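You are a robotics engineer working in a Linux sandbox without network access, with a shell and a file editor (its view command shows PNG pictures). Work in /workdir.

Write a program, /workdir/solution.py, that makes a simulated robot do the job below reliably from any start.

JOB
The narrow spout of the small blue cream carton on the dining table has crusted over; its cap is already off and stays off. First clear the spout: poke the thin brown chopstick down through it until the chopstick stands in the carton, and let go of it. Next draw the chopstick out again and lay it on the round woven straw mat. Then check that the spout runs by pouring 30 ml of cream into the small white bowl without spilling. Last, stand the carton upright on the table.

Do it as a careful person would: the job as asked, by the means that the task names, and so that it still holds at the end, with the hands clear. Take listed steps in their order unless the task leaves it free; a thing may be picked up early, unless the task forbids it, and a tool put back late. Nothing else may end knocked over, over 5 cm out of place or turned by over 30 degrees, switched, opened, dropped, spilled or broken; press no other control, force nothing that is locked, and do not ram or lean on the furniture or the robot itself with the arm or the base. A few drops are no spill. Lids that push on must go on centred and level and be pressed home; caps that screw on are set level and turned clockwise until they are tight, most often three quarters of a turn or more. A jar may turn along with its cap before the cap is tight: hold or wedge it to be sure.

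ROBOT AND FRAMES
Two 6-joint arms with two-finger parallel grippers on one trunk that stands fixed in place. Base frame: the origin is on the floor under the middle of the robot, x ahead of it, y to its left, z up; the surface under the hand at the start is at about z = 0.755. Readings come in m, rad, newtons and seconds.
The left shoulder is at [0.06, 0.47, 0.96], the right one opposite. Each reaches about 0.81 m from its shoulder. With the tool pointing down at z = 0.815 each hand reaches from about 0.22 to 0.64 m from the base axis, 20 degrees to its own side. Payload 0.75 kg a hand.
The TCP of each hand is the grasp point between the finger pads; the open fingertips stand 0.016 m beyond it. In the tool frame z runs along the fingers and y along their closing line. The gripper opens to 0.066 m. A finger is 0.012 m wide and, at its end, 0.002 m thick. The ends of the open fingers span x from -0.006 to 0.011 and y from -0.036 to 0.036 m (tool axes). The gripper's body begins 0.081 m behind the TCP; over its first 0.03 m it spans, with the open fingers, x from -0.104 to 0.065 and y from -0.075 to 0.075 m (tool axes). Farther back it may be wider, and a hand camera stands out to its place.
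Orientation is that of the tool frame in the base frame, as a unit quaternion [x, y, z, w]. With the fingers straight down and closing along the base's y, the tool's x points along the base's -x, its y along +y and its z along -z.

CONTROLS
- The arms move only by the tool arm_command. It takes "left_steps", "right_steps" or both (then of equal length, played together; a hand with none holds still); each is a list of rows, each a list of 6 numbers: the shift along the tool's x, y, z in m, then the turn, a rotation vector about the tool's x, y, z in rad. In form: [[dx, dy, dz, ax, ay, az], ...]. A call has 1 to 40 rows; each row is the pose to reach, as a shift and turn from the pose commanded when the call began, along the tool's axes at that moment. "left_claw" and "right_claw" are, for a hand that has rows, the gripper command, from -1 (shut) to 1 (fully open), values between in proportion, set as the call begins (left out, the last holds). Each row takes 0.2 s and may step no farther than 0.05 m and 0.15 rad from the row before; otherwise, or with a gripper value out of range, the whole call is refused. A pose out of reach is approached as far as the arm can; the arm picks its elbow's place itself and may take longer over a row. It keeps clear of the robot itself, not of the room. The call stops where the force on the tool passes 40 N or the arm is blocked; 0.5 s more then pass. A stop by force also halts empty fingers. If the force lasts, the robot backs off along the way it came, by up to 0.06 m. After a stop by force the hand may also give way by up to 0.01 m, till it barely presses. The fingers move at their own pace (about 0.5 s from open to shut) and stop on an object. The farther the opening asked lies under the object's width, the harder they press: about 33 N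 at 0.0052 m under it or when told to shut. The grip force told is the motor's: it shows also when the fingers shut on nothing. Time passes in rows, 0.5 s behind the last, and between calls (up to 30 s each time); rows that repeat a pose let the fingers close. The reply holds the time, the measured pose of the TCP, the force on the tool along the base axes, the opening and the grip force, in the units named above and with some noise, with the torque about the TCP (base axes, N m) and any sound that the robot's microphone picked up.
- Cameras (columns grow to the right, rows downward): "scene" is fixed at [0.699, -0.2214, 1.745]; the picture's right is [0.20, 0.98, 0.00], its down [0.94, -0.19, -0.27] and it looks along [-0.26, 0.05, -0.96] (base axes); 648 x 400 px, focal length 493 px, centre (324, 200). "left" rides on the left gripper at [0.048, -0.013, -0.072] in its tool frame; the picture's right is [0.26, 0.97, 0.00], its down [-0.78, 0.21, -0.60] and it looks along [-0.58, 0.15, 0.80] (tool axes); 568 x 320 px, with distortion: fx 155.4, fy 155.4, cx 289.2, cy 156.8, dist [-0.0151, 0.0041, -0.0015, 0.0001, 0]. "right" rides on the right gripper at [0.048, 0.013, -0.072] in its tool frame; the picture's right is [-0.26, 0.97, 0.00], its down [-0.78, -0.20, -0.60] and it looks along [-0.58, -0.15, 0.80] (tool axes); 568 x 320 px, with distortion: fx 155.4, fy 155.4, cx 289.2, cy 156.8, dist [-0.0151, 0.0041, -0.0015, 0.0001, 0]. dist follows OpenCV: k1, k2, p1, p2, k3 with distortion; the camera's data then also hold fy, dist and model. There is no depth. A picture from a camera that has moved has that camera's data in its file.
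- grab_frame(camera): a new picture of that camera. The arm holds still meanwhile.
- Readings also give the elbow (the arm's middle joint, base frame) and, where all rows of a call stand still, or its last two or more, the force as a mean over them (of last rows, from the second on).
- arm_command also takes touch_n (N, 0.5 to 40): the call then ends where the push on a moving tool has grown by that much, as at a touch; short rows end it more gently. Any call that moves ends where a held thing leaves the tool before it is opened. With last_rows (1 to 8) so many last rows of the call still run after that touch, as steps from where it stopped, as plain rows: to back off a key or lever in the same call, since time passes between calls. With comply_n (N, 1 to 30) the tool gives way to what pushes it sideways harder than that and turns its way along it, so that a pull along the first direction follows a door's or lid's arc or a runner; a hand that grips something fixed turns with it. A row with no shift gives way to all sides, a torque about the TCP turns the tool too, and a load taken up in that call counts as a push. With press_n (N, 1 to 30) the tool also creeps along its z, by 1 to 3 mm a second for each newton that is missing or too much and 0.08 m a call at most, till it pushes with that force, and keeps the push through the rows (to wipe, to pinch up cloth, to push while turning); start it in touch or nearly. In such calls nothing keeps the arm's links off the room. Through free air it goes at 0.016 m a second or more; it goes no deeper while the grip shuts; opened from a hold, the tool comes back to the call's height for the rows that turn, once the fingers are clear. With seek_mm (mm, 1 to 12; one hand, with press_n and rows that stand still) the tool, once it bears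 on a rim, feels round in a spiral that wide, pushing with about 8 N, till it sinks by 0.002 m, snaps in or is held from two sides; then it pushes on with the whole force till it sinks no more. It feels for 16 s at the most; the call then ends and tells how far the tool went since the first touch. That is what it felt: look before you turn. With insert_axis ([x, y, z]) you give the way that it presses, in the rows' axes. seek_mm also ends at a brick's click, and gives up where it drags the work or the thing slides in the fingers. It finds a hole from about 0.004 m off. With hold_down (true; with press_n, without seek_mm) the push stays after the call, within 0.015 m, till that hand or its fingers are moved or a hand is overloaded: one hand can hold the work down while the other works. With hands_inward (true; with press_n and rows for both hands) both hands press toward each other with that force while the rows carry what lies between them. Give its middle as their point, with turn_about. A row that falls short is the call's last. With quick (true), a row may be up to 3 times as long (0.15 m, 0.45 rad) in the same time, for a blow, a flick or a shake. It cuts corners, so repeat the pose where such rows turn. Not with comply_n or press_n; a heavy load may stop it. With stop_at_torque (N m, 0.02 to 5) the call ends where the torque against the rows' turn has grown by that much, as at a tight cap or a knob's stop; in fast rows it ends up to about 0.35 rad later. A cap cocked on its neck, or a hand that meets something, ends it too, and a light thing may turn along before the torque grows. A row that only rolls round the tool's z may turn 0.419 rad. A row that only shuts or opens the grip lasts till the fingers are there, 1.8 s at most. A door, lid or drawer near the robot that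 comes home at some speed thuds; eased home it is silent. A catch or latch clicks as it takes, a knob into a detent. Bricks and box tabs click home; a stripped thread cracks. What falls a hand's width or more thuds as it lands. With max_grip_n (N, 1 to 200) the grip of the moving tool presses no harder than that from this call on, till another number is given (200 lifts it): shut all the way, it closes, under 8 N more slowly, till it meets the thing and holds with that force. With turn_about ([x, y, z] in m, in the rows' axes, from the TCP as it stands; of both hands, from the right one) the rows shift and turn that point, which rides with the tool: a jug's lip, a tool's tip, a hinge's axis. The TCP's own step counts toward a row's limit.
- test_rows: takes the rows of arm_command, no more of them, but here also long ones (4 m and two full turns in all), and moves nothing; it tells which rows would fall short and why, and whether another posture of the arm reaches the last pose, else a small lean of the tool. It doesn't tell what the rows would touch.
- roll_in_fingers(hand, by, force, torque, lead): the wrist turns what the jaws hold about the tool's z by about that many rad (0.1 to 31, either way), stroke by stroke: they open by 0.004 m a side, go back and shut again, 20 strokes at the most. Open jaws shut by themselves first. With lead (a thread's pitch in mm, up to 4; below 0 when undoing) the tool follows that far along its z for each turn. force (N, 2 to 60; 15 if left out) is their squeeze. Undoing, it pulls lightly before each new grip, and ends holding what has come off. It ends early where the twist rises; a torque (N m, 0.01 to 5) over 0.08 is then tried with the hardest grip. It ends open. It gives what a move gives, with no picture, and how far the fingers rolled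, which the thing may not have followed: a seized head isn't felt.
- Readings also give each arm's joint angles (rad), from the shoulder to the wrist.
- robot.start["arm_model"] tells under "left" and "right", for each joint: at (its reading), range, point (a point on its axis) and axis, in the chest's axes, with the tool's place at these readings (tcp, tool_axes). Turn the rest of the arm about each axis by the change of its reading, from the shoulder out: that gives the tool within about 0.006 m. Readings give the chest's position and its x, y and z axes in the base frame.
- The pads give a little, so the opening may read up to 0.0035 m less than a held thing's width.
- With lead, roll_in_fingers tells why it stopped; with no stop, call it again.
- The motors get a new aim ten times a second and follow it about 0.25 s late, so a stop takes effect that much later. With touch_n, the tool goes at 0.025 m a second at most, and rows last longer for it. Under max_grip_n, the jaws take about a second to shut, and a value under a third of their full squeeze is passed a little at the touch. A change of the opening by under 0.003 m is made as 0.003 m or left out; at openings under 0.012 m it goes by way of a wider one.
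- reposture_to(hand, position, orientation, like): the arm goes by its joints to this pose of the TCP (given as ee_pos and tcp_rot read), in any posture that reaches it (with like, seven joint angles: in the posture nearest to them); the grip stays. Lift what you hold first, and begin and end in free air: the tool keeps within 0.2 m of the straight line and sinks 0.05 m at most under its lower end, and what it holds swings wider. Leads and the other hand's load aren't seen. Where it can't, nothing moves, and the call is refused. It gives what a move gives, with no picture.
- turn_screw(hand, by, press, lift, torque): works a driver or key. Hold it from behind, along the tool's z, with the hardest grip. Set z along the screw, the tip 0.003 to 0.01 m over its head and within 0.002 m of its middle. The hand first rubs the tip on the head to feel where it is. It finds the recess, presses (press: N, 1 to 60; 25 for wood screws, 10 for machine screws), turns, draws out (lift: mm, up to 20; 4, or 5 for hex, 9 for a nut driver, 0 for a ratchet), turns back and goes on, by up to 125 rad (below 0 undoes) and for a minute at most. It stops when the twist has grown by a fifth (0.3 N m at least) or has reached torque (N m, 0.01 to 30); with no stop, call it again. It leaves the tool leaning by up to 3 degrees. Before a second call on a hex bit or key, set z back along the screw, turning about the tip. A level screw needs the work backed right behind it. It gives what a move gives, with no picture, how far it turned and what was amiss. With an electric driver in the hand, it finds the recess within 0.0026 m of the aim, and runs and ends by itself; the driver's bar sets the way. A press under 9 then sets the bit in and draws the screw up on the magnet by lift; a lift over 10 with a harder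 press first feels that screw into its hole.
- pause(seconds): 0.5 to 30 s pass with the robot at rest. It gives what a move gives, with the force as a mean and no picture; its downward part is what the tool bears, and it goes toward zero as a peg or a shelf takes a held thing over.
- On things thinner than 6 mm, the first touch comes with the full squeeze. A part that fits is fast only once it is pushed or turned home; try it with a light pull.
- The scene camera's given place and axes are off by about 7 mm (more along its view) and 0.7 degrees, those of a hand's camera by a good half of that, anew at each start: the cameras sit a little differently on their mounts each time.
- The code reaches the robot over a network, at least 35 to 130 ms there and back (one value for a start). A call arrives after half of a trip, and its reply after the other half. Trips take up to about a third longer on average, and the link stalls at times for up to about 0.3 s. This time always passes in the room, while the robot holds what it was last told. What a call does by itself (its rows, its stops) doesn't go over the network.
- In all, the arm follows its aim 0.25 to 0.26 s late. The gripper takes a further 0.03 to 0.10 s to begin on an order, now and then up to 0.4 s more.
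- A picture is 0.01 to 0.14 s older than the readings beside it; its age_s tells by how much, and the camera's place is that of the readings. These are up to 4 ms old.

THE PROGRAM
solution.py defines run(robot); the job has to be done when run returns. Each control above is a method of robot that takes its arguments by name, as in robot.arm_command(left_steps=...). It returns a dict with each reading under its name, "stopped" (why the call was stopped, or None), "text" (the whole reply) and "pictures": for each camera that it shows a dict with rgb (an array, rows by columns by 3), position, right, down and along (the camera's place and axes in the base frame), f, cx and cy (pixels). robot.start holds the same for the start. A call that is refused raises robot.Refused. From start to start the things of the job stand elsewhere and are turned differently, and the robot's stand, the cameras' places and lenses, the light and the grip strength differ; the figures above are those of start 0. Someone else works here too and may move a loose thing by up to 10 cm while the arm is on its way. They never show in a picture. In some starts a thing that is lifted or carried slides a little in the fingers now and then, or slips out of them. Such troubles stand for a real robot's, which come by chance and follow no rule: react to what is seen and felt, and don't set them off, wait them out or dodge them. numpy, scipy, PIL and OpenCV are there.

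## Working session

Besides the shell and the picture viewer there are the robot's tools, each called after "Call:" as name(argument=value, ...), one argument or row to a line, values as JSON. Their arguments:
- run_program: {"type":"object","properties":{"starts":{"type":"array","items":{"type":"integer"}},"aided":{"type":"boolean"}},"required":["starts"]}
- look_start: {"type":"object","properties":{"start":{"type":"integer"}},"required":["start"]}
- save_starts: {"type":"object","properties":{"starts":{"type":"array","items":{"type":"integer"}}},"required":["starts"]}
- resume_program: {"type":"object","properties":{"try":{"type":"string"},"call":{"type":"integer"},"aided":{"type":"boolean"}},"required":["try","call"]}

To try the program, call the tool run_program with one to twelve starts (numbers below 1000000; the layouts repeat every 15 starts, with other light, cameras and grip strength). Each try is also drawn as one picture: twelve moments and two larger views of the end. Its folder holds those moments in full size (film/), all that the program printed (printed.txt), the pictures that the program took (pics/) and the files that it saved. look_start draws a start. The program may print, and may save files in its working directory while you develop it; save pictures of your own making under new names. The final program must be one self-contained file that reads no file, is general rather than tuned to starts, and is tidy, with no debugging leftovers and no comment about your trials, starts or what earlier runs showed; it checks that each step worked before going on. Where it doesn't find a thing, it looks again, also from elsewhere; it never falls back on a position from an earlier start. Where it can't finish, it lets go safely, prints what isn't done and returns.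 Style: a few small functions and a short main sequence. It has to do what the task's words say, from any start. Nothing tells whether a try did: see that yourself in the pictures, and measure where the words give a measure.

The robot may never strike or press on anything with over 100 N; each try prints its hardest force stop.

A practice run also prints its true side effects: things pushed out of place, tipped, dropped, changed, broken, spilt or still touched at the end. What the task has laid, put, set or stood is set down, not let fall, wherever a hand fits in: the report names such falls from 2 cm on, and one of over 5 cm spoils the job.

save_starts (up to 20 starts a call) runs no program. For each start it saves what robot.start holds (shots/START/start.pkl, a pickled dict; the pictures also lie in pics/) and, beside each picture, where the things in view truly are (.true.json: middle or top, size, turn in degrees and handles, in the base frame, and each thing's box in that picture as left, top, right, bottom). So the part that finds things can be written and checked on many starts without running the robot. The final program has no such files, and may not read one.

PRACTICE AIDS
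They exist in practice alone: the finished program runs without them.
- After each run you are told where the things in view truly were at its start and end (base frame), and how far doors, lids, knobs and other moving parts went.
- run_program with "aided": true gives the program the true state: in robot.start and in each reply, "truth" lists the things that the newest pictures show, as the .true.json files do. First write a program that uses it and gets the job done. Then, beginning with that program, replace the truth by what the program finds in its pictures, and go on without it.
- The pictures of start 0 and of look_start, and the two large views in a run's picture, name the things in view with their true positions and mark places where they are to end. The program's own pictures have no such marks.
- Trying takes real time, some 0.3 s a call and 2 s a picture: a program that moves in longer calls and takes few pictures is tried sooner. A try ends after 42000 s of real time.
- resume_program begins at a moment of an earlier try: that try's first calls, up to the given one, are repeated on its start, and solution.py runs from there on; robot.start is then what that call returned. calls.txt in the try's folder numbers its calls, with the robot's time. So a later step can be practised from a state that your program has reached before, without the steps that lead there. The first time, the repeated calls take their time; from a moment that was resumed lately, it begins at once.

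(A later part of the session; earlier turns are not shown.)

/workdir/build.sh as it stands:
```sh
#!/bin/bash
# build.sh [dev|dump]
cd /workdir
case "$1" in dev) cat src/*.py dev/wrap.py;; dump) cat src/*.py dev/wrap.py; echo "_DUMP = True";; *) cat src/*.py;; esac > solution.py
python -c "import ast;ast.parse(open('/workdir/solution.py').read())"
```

```bash
cd /workdir && cat src/c_cell.py
```

```text
# ------------------------------------------------------------------------------- the robot's picture

# Postures high over the table; those to look from are as unlike each other as may be.
PARK = np.array([-0.5, -0.5, 2.25, 0.9, 1.3, -1.65])
RAISED = np.array([0, -0.3, 1.5, 0, 0, 0])
LOOKOUTS = {
    'left': np.array([
        [-1.1, 0.2, 1.7, 0.4, 0.3, -1.1], [-1.0, 0.3, 1.4, 0.5, 1.1, 2.2], [-1.2, 0.6, 1.0, -2.6, -1.2, 2.2],
        [-0.2, 0.65, 0.9, -0.9, 1.5, -1.7], [-0.4, 0.5, 1.5, 2.0, -0.9, -0.8], [-0.8, 0.6, 0.9, 2.8, -1.1, -2.6]]),
    'right': np.array([
        [0.6, -0.3, 2.4, 0.8, 0.3, 1.4], [1.2, -0.3, 2.3, -0.9, 0.6, -2.3], [1.2, 0.2, 1.7, -0.8, 1.4, -1.6],
        [1.0, 0.65, 0.9, 2.4, -1.5, -1.8], [1.1, 0.6, 1.1, 2.5, -1.6, 2.8], [0.2, 0.65, 0.9, 0.7, 1.8, 2.3],
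        [-0.2, -0.6, 2.6, -2.2, -0.6, 1.8], [0.1, 0.6, 1.2, -2.2, -1.6, 0.7], [-0.1, 0.5, 1.2, 0.7, 1.8, -2.6],
        [-0.2, 0.5, 1.4, 1.0, 1.5, -1.0]])}
CAMERAS = 'scene', 'left', 'right'
# How freely a fit may shift and turn a thing: along its own axes or, while it is held, the tool's.
ON_TABLE = np.array([0.02, 0.02, 0, 0, 0, 0.2])
LYING = np.array([0.005, 0.0005, 0, 0, 0.05, 0])
LEANING = np.array([0.005, 0.005, 0, 0.05, 0.05, 0])
IN_FINGERS = np.array([0.005, 0.005, 0.005, 0.03, 0.05, 0.03])
GONE, SEEN, PLAIN = -0.1, 0.15, 0.35                                    # supports: not there, found, beyond doubt
PLATE_FRONT, PLATE_TOP = 0.17, 0.82                                     # the plate that bears the arms
FAR_SIDE = grid([0.8], [-0.16, -0.08, 0], [0.78, 0.82, 0.86], [0.055])  # shunned: the jugs' part of the table

# path: tool poses that have to be clear; later: poses after them that only have to be in reach.
Plan = namedtuple('Plan', 'cost path later q', defaults=((), None))


def table_places(name):
    """Poses that cover every way in which a thing can rest on the table."""
    if name == 'stick':
        lines = move(grid(np.arange(-0.56, 0.56, 0.004), [0], np.arange(-0.56, 0.56, 0.04)))
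        level = move([0.52, -0.1, TABLE + STICK_RADIUS]) @ turn(Z, np.arange(0, pi, 0.035)) @ turn(X, pi / 2)
        poses = every(level, lines)
        return poses[(np.abs(poses[:, 0, 3] - 0.52) < 0.28) & (np.abs(poses[:, 1, 3] + 0.1) < 0.46)]
    places = move(grid(np.arange(0.26, 0.84, 0.006), np.arange(-0.56, 0.38, 0.006), [TABLE]))
    return every(places, turn(Z, np.arange(0, pi / 2, pi / 12) if name == 'carton' else [0]))


def spout_places(carton):
    """Poses that cover every way in which the chopstick can stand in the carton."""
    play, lean = [-0.005, 0, 0.005], np.arange(-0.24, 0.25, 0.02)
    return carton @ twist(grid(play, play, [SPOUT], lean, lean, [0])) @ move((CARTON_FLOOR + STICK_HALF - SPOUT) * Z)


class Cell:
    """The arms, the cameras, where the things are and what the right hand holds."""

    def __init__(self, robot):
        self.robot, self.reading = robot, dict(robot.start)
        self.arms = {side: Arm(robot, side, self.reading) for side in ('left', 'right')}
        self.left, self.right = self.arms.values()
        self.errors = {'scene': np.zeros(6), 'left': self.left.error, 'right': self.right.error}
        self.poses = {}
        self.load = self.hold = self.origin = None      # the held thing, its pose in the tool, where it was
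        self.grasp_view = None                          # the hand camera's picture of it there
        self.way_out = None                             # a tool pose that frees the right hand
        self.tilt = 0                                   # the farthest that the carton has been tipped

    def feel(self):
        """Bring the held thing's pose up to date, or notice that the fingers have lost it."""
        if self.load and self.right.opening < LEAST_WIDTH[self.load]:
            name, self.load = self.load, None
            raise Failure(f'the {name} slipped out of the fingers')
        if self.load:
            self.poses[self.load] = self.right.tool() @ self.hold

    def look(self, *cameras, wait=0.5):
        """New pictures, once the soft joints have come to rest."""
        self.reading.update(self.robot.pause(seconds=wait))
        self.feel()
        return [View(self, camera) for camera in cameras]

    def survey(self):
        """Look from many sides, find the things and learn the errors of joints and cameras."""
        self.park(self.right)
        views = []
        for side, arm in self.arms.items():
            for q in LOOKOUTS[side]:
                self.travel(arm, q)
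                views += self.look(side)
            views += self.look('scene')
            self.park(arm)
            views += self.look(side)
        self.calibrate(self.look('scene') + views)

    def calibrate(self, views):
        def agrees(camera):
            return support(sights[camera], 'mat', self.poses['mat']) > PLAIN

        cameras = {'scene': CAMERA_SPREAD, 'left': ARM_SPREAD, 'right': ARM_SPREAD}
        sights = {camera: [view for view in views if view.camera == camera] for camera in cameras}
        marks, things = ('carton', 'mat'), ('carton', 'mat', 'bowl', 'cap')
        for name in marks:
            self.poses[name] = search(sights['scene'], name, table_places(name), 0.006)
        for _ in range(4):
            for side in [side for side in self.arms if not agrees(side)]:
                align(self.arms[side], sights[side], marks)
            fit(self, views, {**cameras, **dict.fromkeys(marks, ON_TABLE)}, (0.03, 0.02, 0.012, 0.008))
            if all(map(agrees, cameras)):
                break
        else:
            raise Failure('the cameras do not agree on where the mat is')
        for name in things:
            self.poses[name] = search(views, name, table_places(name), 0.005)
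        fit(self, views, {**cameras, **dict.fromkeys(things, ON_TABLE)}, (0.012, 0.006, 0.004, 0.003))
        guess = search(views, 'stick', table_places('stick'), 0.003)
        self.poses['stick'] = self.settle_loose('stick', views, guess)[1]

    def settle(self, name, views, guess, spread, ends=False):
        """Fit a thing from a guess on, a chopstick's ends too if asked; gives its support and its pose."""
        self.poses[name] = guess
        fit(self, views, {name: spread}, (0.008, 0.005, 0.003))
        pose = self.poses.pop(name)
        pose = slide(views, pose) if ends else pose
        return support(views, name, pose), pose

    def settle_loose(self, name, views, guess):
        """The same for a thing at rest: on the table, on the mat or on the carton's floor."""
        if name != 'stick':
            return self.settle(name, views, guess, ON_TABLE)
        if guess[2, 2] > 0.7:
            sunk = guess @ move((TABLE + CARTON_FLOOR + STICK_HALF * guess[2, 2] - guess[2, 3]) * Z)
            return self.settle(name, views, sunk, LEANING)
        height = TABLE + STICK_RADIUS + MAT_TOP * (self.from_mat(guess[:3, 3]) < MAT_RADIUS)
        level = move([*guess[:2, 3], height]) @ turn(Z, bearing(guess[:3, 2]) + pi / 2) @ turn(X, pi / 2)
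        return self.settle(name, views, level, LYING, ends=True)

    def from_mat(self, point):
        return norm(point[:2] - self.poses['mat'][:2, 3])

    def locate(self, name, views):
        """Find a loose thing where it was last seen, or near that, or anywhere; gives its support."""
        last = self.poses[name]
        seen, pose = self.settle_loose(name, views, last)
        for within, enough, needed in ((0.13, PLAIN, PLAIN - 0.1), (np.inf, SEEN, PLAIN + 0.05)):
            if seen > enough:
                break
            for places in [table_places(name)] + ([spout_places(self.poses['carton'])] if name == 'stick' else []):
                near = places[norm(places[:, :2, 3] - last[:2, 3], axis=1) < within]
                if len(near):
                    guess = search(views, name, near, 0.003 if name == 'stick' else 0.005)
                    rival = self.settle_loose(name, views, guess)
                    if rival[0] > max(seen + 0.1, needed):
                        seen, pose = rival
        self.poses[name] = pose if seen > SEEN else last
        return seen

    def find(self, name):
        """Locate a thing in new pictures, and on from the lookouts until it shows twice in one place."""
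        arm = self.left if self.load else self.right
        views = self.look(*CAMERAS)
        for other in sorted({'carton', 'bowl'} - {name, self.load}):
            if support(views, other, self.poses[other]) < GONE:
                self.locate(other, views)
        for tried, q in enumerate(LOOKOUTS[arm.side]):
            last = self.poses[name]
            if self.locate(name, views) > SEEN and norm(gap(last, self.poses[name])[:3]) < 0.015:
                if tried:
                    self.park(arm)
                return
            with suppress(Failure):
                self.travel(arm, q)
            views = views[-4:] + self.look(arm.side, 'scene')
        raise Failure(f'the {name} is not to be seen')

    def confirm(self, name):
        """Make sure that a thing has not been moved since it was last seen, or only a little lengthwise."""
        before = self.poses[name]
        seen = self.locate(name, self.look(*CAMERAS))
        if seen < GONE or norm(gap(before, self.poses[name])[:3] * [1, 1, 0.25]) > 0.005:
            raise Failure(f'the {name} has been moved')
        self.poses[name] = before

    def track_stick(self, views, ends=False):
        """Find the chopstick between the fingers, where it may have slid or turned; gives its support."""
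        tool = self.right.tool()
        seen, pose = self.settle('stick', views, tool @ self.hold, IN_FINGERS, ends)
        pivots = twist(grid([0], [-0.003, 0, 0.003], [0.006, 0.01, 0.014], [0], np.arange(-1.7, 1.7, 0.01), [0]))
        guess = search(views, 'stick', tool @ pivots @ move(-0.01 * Z) @ self.hold, 0.003)
        rival = self.settle('stick', views, guess, IN_FINGERS, ends)
        if rival[0] > max(seen + 0.1, PLAIN):
            seen, pose = rival
        if seen > SEEN:
            self.hold = inv(tool) @ pose
        self.feel()
        return seen

    def track_carton(self):
        """Measure how far the upright carton has slid or turned between the fingers."""
        view, = self.look('right')
        hold, steps = self.hold, np.arange(-4, 5)
        for shift, angle in ((0.003, 0.05), (0.001, 0.02), (0.0004, 0.008)):
            holds = twist(grid(shift * steps, [0], shift * steps, [0], angle * np.arange(-6, 7), [0])) @ hold
            match = likeness(self.grasp_view, self.origin, view, self.right.tool() @ holds)
            hold = holds[match.argmax()]
        if match.max() > 0.55:
            self.hold = hold
        self.feel()

    def clearance(self, arm, q, touch=()):
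        """The least distance, over a run of postures, between an arm with its load and anything else.
        The fingers and the load may meet what is named in touch."""
        other = self.left if arm is self.right else self.right
        body, tips = arm.balls(q, arm.opening)
        body, tips = body[:, len(UPPER_BALLS):].reshape(-1, 4), tips.reshape(-1, 4)
        things = {name: carried(pose, SHAPES[name].balls) for name, pose in self.poses.items() if name != 'mat'}
        things['arm'] = np.vstack(other.balls(other.q, other.opening)) + [0, 0, 0, 0.03]
        if self.load and arm is self.right:
            del things[self.load]
            load = carried(arm.links(q)[2] @ self.hold, SHAPES[self.load].balls)
            tips = np.vstack([tips, load.reshape(-1, 4)])
        both = np.vstack([body, tips])
        least = [apart(body if name in touch else both, balls) for name, balls in things.items()]
        own = body if 'table' in touch else both
        plate = np.maximum(both[:, 0] - PLATE_FRONT, both[:, 2] - PLATE_TOP) - both[:, 3]
        return min(*least, plate.min(), (own[:, 2] - own[:, 3]).min() - TABLE + 0.005, max(apart(both, FAR_SIDE), 0.006))

    def choose(self, arm, plans, touch=(), flips=(1, -1)):
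        """The cheapest plan that leaves the arm room, with the posture in which it begins."""
        self.feel()
        best, chosen = -np.inf, None
        for plan in sorted(plans, key=lambda plan: plan.cost):
            if 1 - plan.cost <= best:
                break
            path = through([plan.path[0], *plan.path], 0.03, 0.15)
            poses = np.vstack([path, through([path[-1], *plan.later], 0.05, 0.15)]) if len(plan.later) else path
            for flip in flips:
                q = arm.joints(poses, flip)
                cost = plan.cost + 0.015 * np.abs(q[0] - arm.q).sum()
                ease = min(arm.slack(q) / 0.15, 1)
                if ease > 0.15 and ease - cost > best:
                    ease = min(ease, self.clearance(arm, q[:len(path)], touch) / 0.015)
                    if ease > 0 and ease - cost > best:
                        best, chosen = ease - cost, plan._replace(q=q[0])
        if chosen is None:
            raise Failure(f'the {arm.side} arm has no room for its next move')
        return chosen

    def travel(self, arm, goal):
        """Go to a posture by the joints, straight or else by way of raised or drawn back postures."""
        def room(postures):
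            return self.clearance(arm, np.array(postures))

        if not arm.anchored:
            arm.anchor()
        self.feel()
        start = arm.ordered
        enough = min(0.04, room([start]) - 0.003, room([goal]) - 0.003)
        routes = [arm.sweep(start, goal)]
        for shares, (home, joints) in product(((0.3, 0.3), (0.6, 0.6), (0.3, 1), (1, 0.3), (1, 1)), (
                (RAISED, [0, 1, 1, 0, 0, 0]), (PARK, [0, 1, 1, 0, 0, 0]), (PARK, [1, 1, 1, 0, 0, 0]))):
            detour = [q + share * (home * arm.signs - q) * joints for q, share in zip((start, goal), shares)]
            routes.append(arm.sweep(start, *detour, goal))
        route = max(routes, key=lambda route: min(room(route), enough))
        if room(route) < min(enough, 0.005):
            raise Failure(f'the {arm.side} arm finds no free way')
        arm.play(route)
        arm.sense = np.where(arm.q > goal, -1, 1)

    def park(self, arm):
        if np.abs(arm.q - PARK * arm.signs).max() > 0.15:
            self.travel(arm, PARK * arm.signs)
```

```bash
cd /workdir && cat src/d_job.py
```

```text
# ------------------------------------------------------------------------------- taking and leaving

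def table_spots(cell):
    """Spots before the right arm that lie as far ahead as some part of the mat, and so on the table."""
    return grid(cell.poses['mat'][0, 3] + np.arange(-0.1, 0.07, 0.04), np.arange(-0.5, 0, 0.04), [TABLE])


def approach(cell, plans, look, touch):
    """Go to where the best plan begins and look from there, until the plan suits what is seen."""
    arm = cell.right
    plan = cell.choose(arm, plans(), touch)
    for _ in range(5):
        cell.travel(arm, plan.q)
        look()
        plan = cell.choose(arm, plans(), touch)
        if np.abs(plan.q - arm.q).max() < 0.25:
            cell.way_out = plan.path[0]
            return plan.path
    raise Failure('things keep changing their places')


def take(cell, name, plans, opening, newtons):
    """Grip a thing and carry it clear. A plan leads from afar to near it, to the grip and on."""
    arm = cell.right
    arm.grip(opening)
    afar, near, grip, *onward = approach(cell, plans, lambda: cell.find(name), (name, 'table'))
    arm.reach(afar, near)
    cell.confirm(name)
    arm.reach(grip, pace=0.6)
    arm.grip(0, newtons)
    if arm.opening < LEAST_WIDTH[name]:
        raise Failure(f'the fingers missed the {name}')
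    hold = inv(grip) @ cell.poses[name]
    cell.grasp_view, = cell.look('right')
    cell.load, cell.hold = name, hold @ turn(X, pi * (hold[:3, 2] @ hold[:3, 3] > 0))
    cell.origin = arm.tool() @ cell.hold
    cell.way_out = onward[-1]
    arm.follow(*onward, pace=0.7)
    cell.way_out = None


def leave(cell, path, opening):
    """Lower the held thing to its place, let go and back away. A path leads from afar there and away."""
    arm, (afar, place, *away) = cell.right, path
    arm.reach(afar, move(0.008 * Z) @ place, pace=0.7)
    arm.follow(place, pace=0.2)
    cell.feel()
    cell.load, cell.way_out = None, away[0]
    arm.grip(opening)
    arm.follow(*away, pace=0.7)
    cell.way_out = None


# ---------------------------------------------------------------------------------------- chopstick
# Its pose has z toward the gripped end; slant is its long part's angle from the fingers, away from the camera.
LEAST_SLANT = radians(38)


def level_grip(heading, slant):
    """The turn of the tool in which a chopstick held at a slant lies level, pointing along a heading."""
    return aim(heading, abs(slant), pi * (slant < 0))


def threaded(cell, stick, way, out):
    """A chopstick turned to lie along a way through the spout, its tip that far out of it."""
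    pose = swing(stick[:3, 2], way) @ stick
    pose[:3, 3] = cell.poses['carton'][:3, 3] + SPOUT * Z + (out + STICK_HALF) * way / norm(way)
    return pose


def off_spout(cell):
    """How far the chopstick's axis passes from the middle of the spout."""
    return norm((inv(cell.poses['stick']) @ cell.poses['carton'] @ [0, 0, SPOUT, 1])[:2])


def stands(cell):
    stick = cell.poses['stick']
    return stick[2, 2] > 0.9 and off_spout(cell) < 0.012 and stick[2, 3] < TABLE + SPOUT


def lying_grips(cell, slants):
    """Plans to pick up the lying chopstick near one end, at the first slant that will do."""
    for end, (rank, slant), along in product((0, pi), enumerate(radians(slants)), (0.085, 0.065, 0.045)):
        stick = cell.poses['stick'] @ turn(X, end)
        point = stick[:3, 3] + along * stick[:3, 2]
        point[2] = TABLE + STICK_RADIUS + MAT_TOP * (cell.from_mat(point) < MAT_RADIUS)
        depth = 0.016 - (STICK_RADIUS - 0.006 * abs(np.cos(slant))) / abs(np.sin(slant))
        grip = move(point) @ level_grip(bearing(-stick[:3, 2]), slant) @ move(-depth * Z)
        yield Plan(0.15 * rank + 5 * (0.085 - along), move(np.outer([0.13, 0.025, 0, 0.023], Z)) @ grip)


def inward_plans(cell):
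    """Plans to carry the held chopstick away from the table's edge, low over the table, and to raise it there."""
    here, depth = cell.right.tool(), cell.poses['stick'][0, 3]
    yield Plan(2, [move(0.13 * Z) @ here])
    for shift in grid(np.arange(0, 0.13, 0.02), np.arange(-0.12, 0.13, 0.04), [0]):
        yield Plan(6 * max(0, 0.54 - depth - shift[0]) + norm(shift), move([0.2 * shift, shift, shift + 0.11 * Z]) @ here)


def pick_stick(cell, slants):
    cell.park(cell.left)
    take(cell, 'stick', lambda: lying_grips(cell, slants), 0.034, 200)
    cell.right.follow(*cell.choose(cell.right, inward_plans(cell), ('table', 'cap'), [cell.right.flip]).path, pace=0.7)


def standing_grips(cell):
    """Plans to take the standing chopstick by its top and draw it out, leaning it toward the shoulder."""
    stick = cell.poses['stick']
    outward = bearing(stick[:3, 3] - cell.right.shoulder)
    leaning = aim(outward, radians(-105))[:3, 2]
    drawn = [threaded(cell, stick, stick[:3, 2] + share * (leaning - stick[:3, 2]), out)
             for share, out in ((0.3, -0.08), (0.65, -0.03), (1, 0.03))]
    for pitch, aside in product((50, 40, 30), range(-60, 61, 10)):
        grip = (move(stick[:3, 3] + 0.09 * stick[:3, 2]) @ swing(Z, stick[:3, 2])
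                @ aim(outward + radians(aside), radians(pitch), pi) @ move(-0.007 * Z))
        yield Plan((50 - pitch) / 60 + abs(aside) / 300, [grip @ move(-0.07 * Z), grip @ move(-0.03 * Z), grip,
                                                         *drawn @ inv(stick) @ grip])


def poke_plans(cell):
    """Plans to lower the held chopstick through the spout to the carton's floor and back away, best
    from the right, which leaves room for the left hand."""
    for spin in np.arange(0, 2 * pi, pi / 12):
        afar, place = (threaded(cell, turn(Z, spin), Z, out) @ inv(cell.hold)
                       for out in (0.05, CARTON_FLOOR + 0.002 - SPOUT))
        yield Plan(abs(bearing(place[:3, 2]) - 1.4) / 4, [afar, place, place @ move(-0.06 * Z)])


def lay_plans(cell, spots, cost):
    """Plans to lay the held chopstick level on one of the spots; cost rates where its ends come to lie.
    One that has sagged too far for that lands on its tip and turns back in the fingers."""
    held = np.arctan2(cell.hold[0, 2], -cell.hold[2, 2])
    slant = held if abs(held) > LEAST_SLANT else LEAST_SLANT
    hold, height = turn(Y, held - slant) @ cell.hold, 0.1 + 0.2 * np.sin(slant - held)
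    for spot, heading in product(spots, np.arange(0, 2 * pi, pi / 18)):
        tool = level_grip(heading, slant)
        stick, fingers = tool @ hold, carried(tool, FINGER_BALLS)
        place = move(spot - [*stick[:2, 3], (fingers[:, 2] - fingers[:, 3]).min() - 0.001]) @ tool
        away = place @ move(-0.03 * Z)
        yield Plan(cost(spot + np.outer([-STICK_HALF, STICK_HALF], stick[:3, 2])),
                   [move(height * Z) @ place, place, away, move(0.08 * Z) @ away])


def table_plans(cell):
    front = cell.poses['mat'][0, 3] - 0.11
    return lay_plans(cell, table_spots(cell)[::2], lambda ends: 20 * max(0, front - ends[:, 0].min()))


def mat_plans(cell):
    def cost(ends):
        return 2 * cell.from_mat(ends.mean(0)) + 20 * max(0, *(cell.from_mat(end) - 0.13 for end in ends))

    middle = cell.poses['mat'][:3, 3] + MAT_TOP * Z
    inward = aim(bearing(cell.right.shoulder - middle), 0)[:3, 2]
    return lay_plans(cell, middle + np.outer([0, 0.01, 0.02, 0.03, 0.05, 0.07, 0.1], inward), cost)


def spout_posts(cell, heading):
    """Plans for the left hand's camera to look down at the spout along about a heading."""
    spout = move(cell.poses['carton'][:3, 3] + SPOUT * Z)
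    for aside, dip, distance, swivel in product(range(-40, 41, 10), (34, 26), (0.21, 0.26, 0.32, 0.4), (0, -30, 30)):
        way = radians(heading + aside)
        eye = (spout @ aim(way, radians(dip)) @ move(-distance * Z))[:3, 3]
        yield Plan(abs(aside) / 80 + (34 - dip) / 50 + 2 * (distance - 0.21) + abs(swivel) / 400,
                   [move(eye) @ aim(way + radians(swivel), radians(dip + 5)) @ move(-HAND_CAMERA)])


def watch_spout(cell):
    """Measure the held chopstick against the spout's hole, from two sides with the left hand's camera."""
    views = []
    for heading in (-25, -95):
        cell.travel(cell.left, cell.choose(cell.left, spout_posts(cell, heading)).q)
        views += cell.look('left')
    if cell.locate('carton', views + cell.look('scene')) < SEEN:
        cell.find('carton')
        return
    seen, spout = cell.settle('spout', views, cell.poses['carton'], np.repeat([0.003, 0], 3))
    if seen > SEEN:
        cell.poses['carton'][:2, 3] = spout[:2, 3]
    if cell.track_stick(views, ends=True) < SEEN:
        raise Failure('the chopstick does not show in the hand')


def thread_stick(cell):
    """Line the held chopstick up over the spout and push its tip in; gives the tip's height over the table."""
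    arm = cell.right
    for _ in range(4):
        arm.reach(threaded(cell, cell.poses['stick'], Z, 0.012) @ inv(cell.hold), pace=0.6)
        watch_spout(cell)
        if not 0.0025 < off_spout(cell) < 0.015:
            break
    if off_spout(cell) > 0.0035:
        raise Failure('the chopstick misses the spout')
    arm.follow(move(-0.034 * Z) @ arm.tool(), pace=0.4)
    watch_spout(cell)
    return cell.poses['stick'][2, 3] - STICK_HALF - TABLE


def poke_spout(cell):
    """stand the chopstick in the carton"""
    if not cell.load:
        cell.find('stick')
        if stands(cell):
            return
        pick_stick(cell, (-90, -70, 90, 65, -50))
    approach(cell, lambda: poke_plans(cell), lambda: watch_spout(cell), ('carton',))
    height = thread_stick(cell)
    if height > SPOUT - 0.011 or off_spout(cell) > 0.012:
        raise Failure('the chopstick does not go into the spout')
    place = move((CARTON_FLOOR + 0.002 - height) * Z) @ cell.right.tool()
    leave(cell, [cell.right.tool(), place, place @ move(-0.06 * Z)], FULL_OPENING)
    cell.robot.pause(seconds=1)
    cell.find('stick')
    if not stands(cell):
        raise Failure('the chopstick does not stand in the carton')


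def lay_stick(cell):
    """draw the chopstick out and lay it on the mat"""
    def look():
        cell.find('mat')
        cell.track_stick(cell.look('scene', 'left'))

    if not cell.load:
        cell.find('stick')
        if stands(cell):
            take(cell, 'stick', lambda: standing_grips(cell), 0.05, 200)
        else:
            pick_stick(cell, (45, 65, -90))
        cell.track_stick(cell.look('scene', 'left'))
    cell.park(cell.left)
    leave(cell, approach(cell, lambda: mat_plans(cell), look, ('table',)), 0.03)
    cell.park(cell.right)
    cell.find('stick')
    if cell.poses['stick'][2, 3] > TABLE + 0.02 or cell.from_mat(cell.poses['stick'][:3, 3]) > 0.11:
        raise Failure('the chopstick does not lie on the mat')


# ------------------------------------------------------------------------------------------- carton

# The cream in the bowl: ml, and the height and radius of its surface.
POOL = np.array([[1, 0.008, 0.016], [4.5, 0.012, 0.021], [12.7, 0.0165, 0.027], [23.6, 0.0205, 0.031],
                 [30.5, 0.0226, 0.0327], [39, 0.025, 0.0344], [51, 0.0284, 0.0356], [80, 0.035, 0.0372]])
DRY_TILT, LAST_TILT, TILT_STEP = radians(66), radians(102), radians(1.5)
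ML_PER_RAD = 550


def roll_for(tool, hold, tilt):
    """The roll of the hand that gives the held carton a tilt."""
    rolls = np.linspace(0.9, -0.9, 91)
    return np.interp(tilt, np.arccos((tool @ turn(Z, rolls) @ hold)[:, 2, 2]), rolls)


def pour_paths(cell, hold):
    """Ways to pour, each with its cost: the tool with the carton upright beside the bowl, then with the
    spout over the bowl at the least and the greatest tilt. The hand's camera looks into the bowl."""
    bowl = cell.poses['bowl'][:3, 3]
    for aside, swerve in product(range(-40, 61, 10), (0, -25, 25)):
        heading = bearing(bowl - cell.right.shoulder) + radians(aside)
        upright, way = turn(Z, heading - bearing(inv(hold)[:3, 2])), aim(heading + radians(70), 0)[:3, 2]
        beside = move(bowl - 0.105 * way + 0.05 * Z) @ turn(Z, radians(swerve)) @ upright @ inv(hold)
        level = move(bowl + 0.094 * Z) @ turn(np.cross(Z, way), radians(88)) @ upright @ move(-SPOUT * Z) @ inv(hold)
        tipped = level @ turn(Z, roll_for(level, hold, [DRY_TILT, LAST_TILT]))
        yield abs(aside) / 400 + abs(swerve) / 300, [beside, *tipped]


def carton_grips(cell):
    """Plans to take the carton by two sides near its top, such that the hand can go on to pour."""
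    carton = cell.poses['carton']
    for face, pitch in product(range(4), (15, 28, 40)):
        grip = carton @ turn(Z, face * pi / 2) @ move(0.1 * Z) @ aim(0, radians(pitch), pi)
        near = grip @ move(-0.06 * Z)
        for cost, later in pour_paths(cell, inv(grip) @ carton):
            yield Plan(cost + (pitch - 15) / 100, [move(0.05 * Z) @ near, near, grip, move(0.05 * Z) @ grip], later)


def carry_to_bowl(cell):
    """Carry the carton to where it stands upright beside the bowl; gives the pose in which to begin."""
    arm = cell.right
    for _ in range(4):
        cell.find('bowl')
        cell.track_carton()
        here, plans = arm.tool(), []
        for cost, (beside, *later) in pour_paths(cell, cell.hold):
            plans.append(Plan(cost, [here, beside], later))
            plans.append(Plan(cost + 0.2, [here, move(0.03 * Z) @ here, move(0.03 * Z) @ beside, beside], later))
        plan = cell.choose(arm, plans, ('table',), [arm.flip])
        there = norm(gap(here, plan.path[-1])[:3]) < 0.02
        arm.follow(*plan.path[-1 if there else 1:], pace=0.7)
        if there:
            return plan.later[0]
    raise Failure('the bowl keeps changing its place')


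def gauge(cell, wait):
    """The ml of cream that the hand's camera sees in the bowl, by the size of its bright surface."""
    view, = cell.look('right', wait=wait)
    seen, bowl = cell.settle('bowl', [view], cell.poses['bowl'], np.array([0.01, 0.01, 0.002, 0, 0, 0]))
    cell.poses['bowl'] = move(TABLE * Z - bowl[2, 3] * Z) @ bowl
    if seen < SEEN or norm((bowl - cell.poses['carton'] @ move(SPOUT * Z))[:2, 3]) > 0.025:
        raise Failure('the bowl is not under the spout')
    volumes, spokes = np.arange(2, 80, 0.25), ring(1, 0, 72)[:, 0]
    heights, radii = (np.interp(volumes, POOL[:, 0], column)[:, None, None] for column in POOL.T[1:])
    image = view.tinted('bowl', (0.33, 0.33, 0.33))
    inside, outside = (sample(image, view.project(bowl[:3, 3] + heights * Z + (radii + step) * spokes, view.eye()))
                       for step in (-0.0006, 0.0006))
    edge = np.nansum(np.clip(inside - outside, -8, 8), 1) / (np.isfinite(inside - outside).sum(1) + 10)
    edge = gaussian_filter1d(edge, 3)
    return volumes[edge.argmax()] if edge.max() > 2.5 else 0


def tip(cell, tilt, seconds):
    """Tilt the carton by the wrist alone and let some time pass; gives the ml then seen in the bowl."""
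    arm = cell.right
    ahead = roll_for(arm.tool(), cell.hold, tilt)
    if ahead < -0.07:                                                   # take up the joint's play short of the aim
        arm.roll(arm.q[5] + ahead + 0.03)
    arm.roll(arm.q[5] + roll_for(arm.tool(), cell.hold, tilt))
    return gauge(cell, seconds)


def pour_cream(cell):
    """pour 30 ml of cream into the bowl"""
    arm = cell.right
    if not cell.load:
        cell.park(cell.left)
        for name in ('carton', 'bowl'):
            cell.find(name)
        take(cell, 'carton', lambda: carton_grips(cell), FULL_OPENING, 14)
    begin = carry_to_bowl(cell)
    cell.way_out = arm.tool()
    arm.reach(begin)
    cell.tilt = max(cell.tilt, DRY_TILT)
    while tip(cell, cell.tilt, 1.5) < 4 and cell.tilt < LAST_TILT:
        cell.tilt += TILT_STEP
    poured = 0
    while cell.tilt < LAST_TILT:
        for _ in range(3):
            flowing = tip(cell, cell.tilt, 1)
            if flowing > 0.6 * WANTED_ML:                               # a pool that is still filling looks small
                break
        poured = max(poured, tip(cell, cell.tilt - radians(7), 3), flowing - 3)
        if poured > WANTED_ML - 2:
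            tip(cell, DRY_TILT, 1)
            arm.follow(cell.way_out)
            cell.way_out = None
            return
        cell.tilt += min((WANTED_ML - poured) / ML_PER_RAD, TILT_STEP)
    raise Failure('too little cream comes out of the spout')


def set_down_plans(cell):
    """Plans to stand the held carton where it came from, or else on another free spot."""
    here = cell.right.tool()
    for spot in [cell.origin[:3, 3], *table_spots(cell)]:
        place = move(spot - cell.origin[:3, 3] - 0.001 * Z) @ cell.origin @ inv(cell.hold)
        away = place @ move(-0.06 * Z)
        if cell.from_mat(spot) > MAT_RADIUS + 0.03 or np.allclose(spot, cell.origin[:3, 3]):
            for rise in (0, 0.03):
                over = [move(rise * Z) @ here, move((0.05 + rise) * Z) @ place]
                yield Plan(norm(spot - cell.origin[:3, 3]) + 5 * rise, [here, *over, place, away, move(0.05 * Z) @ away])


def stand_carton(cell):
    """stand the carton upright on the table"""
    arm = cell.right
    if cell.load:
        for _ in range(2):
            cell.track_carton()
            _, *over, place, near, afar = cell.choose(arm, set_down_plans(cell), ('table',), [arm.flip]).path
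            arm.follow(*over, pace=0.7)
        cell.way_out = over[-1]
        leave(cell, [over[-1], place, near, afar], FULL_OPENING)
    cell.find('carton')
    cell.park(arm)


# ------------------------------------------------------------------------------------------ the job

def recover(cell):
    """After a failure, take the right hand out of any tight spot and, if it is empty, out of the cameras' way."""
    arm = cell.right
    with suppress(Failure):
        cell.look(wait=1)
    if not cell.load:
        arm.grip(max(arm.opening, 0.034))
    way_out, cell.way_out = cell.way_out, None
    if way_out is not None:
        arm.follow(way_out, pace=0.7)
    for idle in [cell.left] if cell.load else [cell.left, arm]:
        with suppress(Failure):
            cell.park(idle)


def let_go(cell):
    """Put down whatever is still held and take both hands away."""
    recover(cell)
    if cell.load == 'carton':
        stand_carton(cell)
    elif cell.load:
        leave(cell, approach(cell, lambda: table_plans(cell), cell.feel, ('table',)), 0.03)
    for arm in cell.arms.values():
        cell.park(arm)


def attempt(cell, step):
    """Carry out a step, beginning anew after a failure, and now and then with empty hands.
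    Gives the last failure, or None once the step is done."""
    trouble = None
    for failures in range(9):
        try:
            if failures in (3, 6):
                let_go(cell)
            elif failures:
                recover(cell)
            step(cell)
            return None
        except (Failure, cell.robot.Refused) as failure:
            trouble = failure
    return trouble


def find_things(cell):
    """find the things on the table"""
    cell.survey()


def run(robot):
    cell = Cell(robot)
    steps = [find_things, poke_spout, lay_stick, pour_cream, stand_carton]
    for done, step in enumerate(steps):
        trouble = attempt(cell, step)
        if trouble:
            attempt(cell, let_go)
            print(f'Gave up: {trouble}. Not done:', '; '.join(step.__doc__ for step in steps[done:]))
            return
```

```bash
cd /workdir && cat dev/wrap.py && ./build.sh dump && awk 'length>120 {print FILENAME": "FNR": "length}' src/*.py
```

```text
# ---- dev wrapper
import pickle as _pk, traceback as _tb, time as _tm
np.set_printoptions(precision=4, suppress=True, linewidth=170)
_run = run
_CASES, _OUT, _CELL, _DUMP = [], [], [], False
def _say(*a, loud=False):
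    _OUT.append(' '.join(map(str, a)))
    if loud: print(_OUT[-1][:150])
class _Rec:
    def __init__(s, robot):
        s._r = robot; s.start = robot.start; s.Refused = robot.Refused; s.log = []; s.truth = {}
        for t in robot.start.get('truth') or []: s.truth[t['name']] = t
    def __getattr__(s, name):
        def call(**kw):
            try: r = getattr(s._r, name)(**kw)
            except s._r.Refused as e:
                s.log.append((name, kw, None)); _say(len(s.log), 'REFUSED', name, e, loud=True); raise
            s.log.append((name, kw, r))
            if r.get('stopped'): _say(len(s.log), 'STOPPED', r['stopped'], loud=True)
            for t in r.get('truth') or []: s.truth[t['name']] = t
            return r
        return call
def run(robot):
    rec = _Rec(robot)
    try:
        _run(rec)
        if _DUMP and _OUT and 'stand_carton DONE' in _OUT[-1]: _dump(_CELL[0])
    except Exception: _tb.print_exc(); _say(_tb.format_exc())
    _say('cpu', _tm.process_time(), 'calls', len(rec.log))
    _pk.dump((rec.start, rec.log, _CASES), open('log.pkl', 'wb')); open('verbose.txt', 'w').write('\n'.join(_OUT) + '\n')
_init = View.__init__
def _vinit(s, cell, camera): _init(s, cell, camera); s.call = len(cell.robot.log)
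View.__init__ = _vinit
def _case(c, kind, name, views):
    _CASES.append(dict(kind=kind, name=name, call=len(c.robot.log), views=[(v.call, v.camera, v.postures) for v in views], poses=dict(c.poses), load=c.load, hold=c.hold,
                       errors={k: e.copy() for k, e in c.errors.items()}, truth=dict(c.robot.truth)))
_STEPS = ('poke_spout', 'lay_stick', 'pour_cream', 'stand_carton', 'find_things', 'let_go')
def _spy(cls, name, fmt, pre=None):
    f = getattr(cls, name) if isinstance(cls, type) else cls[name]
    def g(*a, **k):
        if pre: pre(*a)
        try: r = f(*a, **k)
        except Failure as e:
            if name in _STEPS: _say(len(a[0].robot.log), 'FAILURE', name, e, loud=True)
            raise
        t = fmt(r, *a)
        if t: _say(len(a[0].robot.log), name, t)
        return r
    g.__doc__ = f.__doc__
    if isinstance(cls, type): setattr(cls, name, g)
    else: cls[name] = g
_NM = {'mat': 'woven place mat', 'bowl': 'ramekin', 'carton': 'heavy cream carton', 'stick': 'chopstick', 'cap': 'lid', 'spout': 'heavy cream carton'}
def _tr(c, n, p):
    t = c.robot.truth.get(_NM[n])
    if not t: return ''
    mid = p[:3, 3] + p[:3, 2] * {'mat': .002, 'bowl': .021, 'carton': .0665, 'stick': 0, 'cap': .0055, 'spout': .0665}[n]
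    return 'err %s tilt %s' % (((mid - t['centre']) * 1e3).round(0), t.get('tilt'))
_spy(Cell, 'locate', lambda r, *a: None, lambda c, n, v, *a: _case(c, 'locate', n, v))
_spy(Cell, 'track_stick', lambda r, c, *a: 'seen %.2f hold %s %s %s' % (r, c.hold[:3, 3], c.hold[:3, 2], _tr(c, 'stick', c.poses['stick'])), lambda c, v, *a: _case(c, 'track', c.load, v))
_spy(Cell, 'track_carton', lambda r, c: 'hold %s %s %s' % (c.hold[:3, 3], c.hold[:3, 2], _tr(c, 'carton', c.poses['carton'])))
_spy(Cell, 'calibrate', lambda r, c, v: ' '.join('%s %.2f %s' % (k, support([w for w in v if w.camera == k], 'mat', c.poses['mat']), np.degrees(e[:6]).round(1) if k != 'scene' else '') for k, e in c.errors.items()))
_spy(Cell, 'settle', lambda r, c, n, v, *a: None if (n != 'stick' and len(v) == 1 and r[0] > .35) else '%s %.2f %s z %s %s' % (n, r[0], r[1][:3, 3], r[1][:3, 2].round(2), _tr(c, n, r[1])))
_spy(Cell, 'choose', lambda r, c, arm, *a: '%s cost %.2f q %s' % (arm.side, r.cost, r.q.round(2)))
def _rel(c):
    t = c.robot.truth
    return np.round(1e3 * (np.subtract(t['chopstick']['centre'], t[_NM['carton']]['centre']) - [0, 0, .0665 + .11])) if t else ''
_spy(globals(), 'watch_spout', lambda r, c: 'miss %.4f est %s true %s hold %s %s' % (off_spout(c), np.round(1e3 * (c.poses['stick'][:3, 3] - c.poses['carton'][:3, 3] - [0, 0, .243]), 1), _rel(c), c.hold[:3, 3], c.hold[:3, 2]))
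_spy(globals(), 'thread_stick', lambda r, c: 'in %.4f miss %.4f true %s' % (r - SPOUT, off_spout(c), _rel(c)))
_spy(globals(), 'take', lambda r, c, n, *a: '%s width %.4f' % (n, c.right.opening))
_spy(globals(), 'tip', lambda r, c, t, s: 'to %.1f is %.1f ml %.1f t %.0f' % (np.degrees(t), np.degrees(np.arccos(c.poses['carton'][2, 2])), r, c.right.reading['t']))
for _n in _STEPS: _spy(globals(), _n, lambda r, c: 'DONE t %.0f' % c.right.reading['t'])

_spy(globals(), 'find_things', lambda r, c: _CELL.append(c))
def _dump(cell):
    arm, b = cell.right, cell.poses['bowl'][:3, 3]
    def plans():
        for aside, side, pitch, roll in product(range(-30, 31, 10), (1, -1), (80, 65, 50), (0, pi)):
            h = bearing(b - arm.shoulder) + radians(aside)
            grip = move(b + side * .041 * aim(h + pi / 2, 0)[:3, 2] + .040 * Z) @ aim(h, radians(pitch), roll)
            up = move(.13 * Z) @ grip; p = move(up[:3, 3])
            yield Plan(abs(aside) / 100 + (80 - pitch) / 100, [move(.08 * Z) @ grip, grip, up], [p @ aim(h, radians(pitch), roll) @ turn(Z, 0)])
    arm.grip(.02); pl = cell.choose(arm, plans(), ('bowl',)); cell.travel(arm, pl.q); arm.reach(*pl.path[:2]); arm.grip(0); arm.follow(pl.path[2], pace=.6)
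    _say('bowl grip', arm.opening)
    q = arm.ordered.copy(); q[1:3] = .1, 1.5; best = None
    def down(q): return -(arm.links(q)[2] @ inv(pl.path[1]))[2, 2]
    g = np.tile(q, (1, 1)).repeat(13 * 13 * 7, 0); g[:, 3:] = grid(np.linspace(-3, 3, 13), np.linspace(-1.5, 1.5, 7), np.linspace(-3, 3, 13))
    g = [x for x in g if down(x) > .75 and abs(x[4]) > .2 and arm.links(x)[2][2, 3] > .9]
    goal = min(g, key=lambda x: np.abs(x - arm.q).sum() + 3 * (arm.links(x)[2][2, 3] - .9))
    arm.play(arm.sweep(arm.ordered, goal)); cell.robot.pause(seconds=8); _say('dumped', down(goal), arm.opening)
src/b_vision.py: 56: 121
src/c_cell.py: 218: 121
src/d_job.py: 98: 122
src/d_job.py: 362: 121
```

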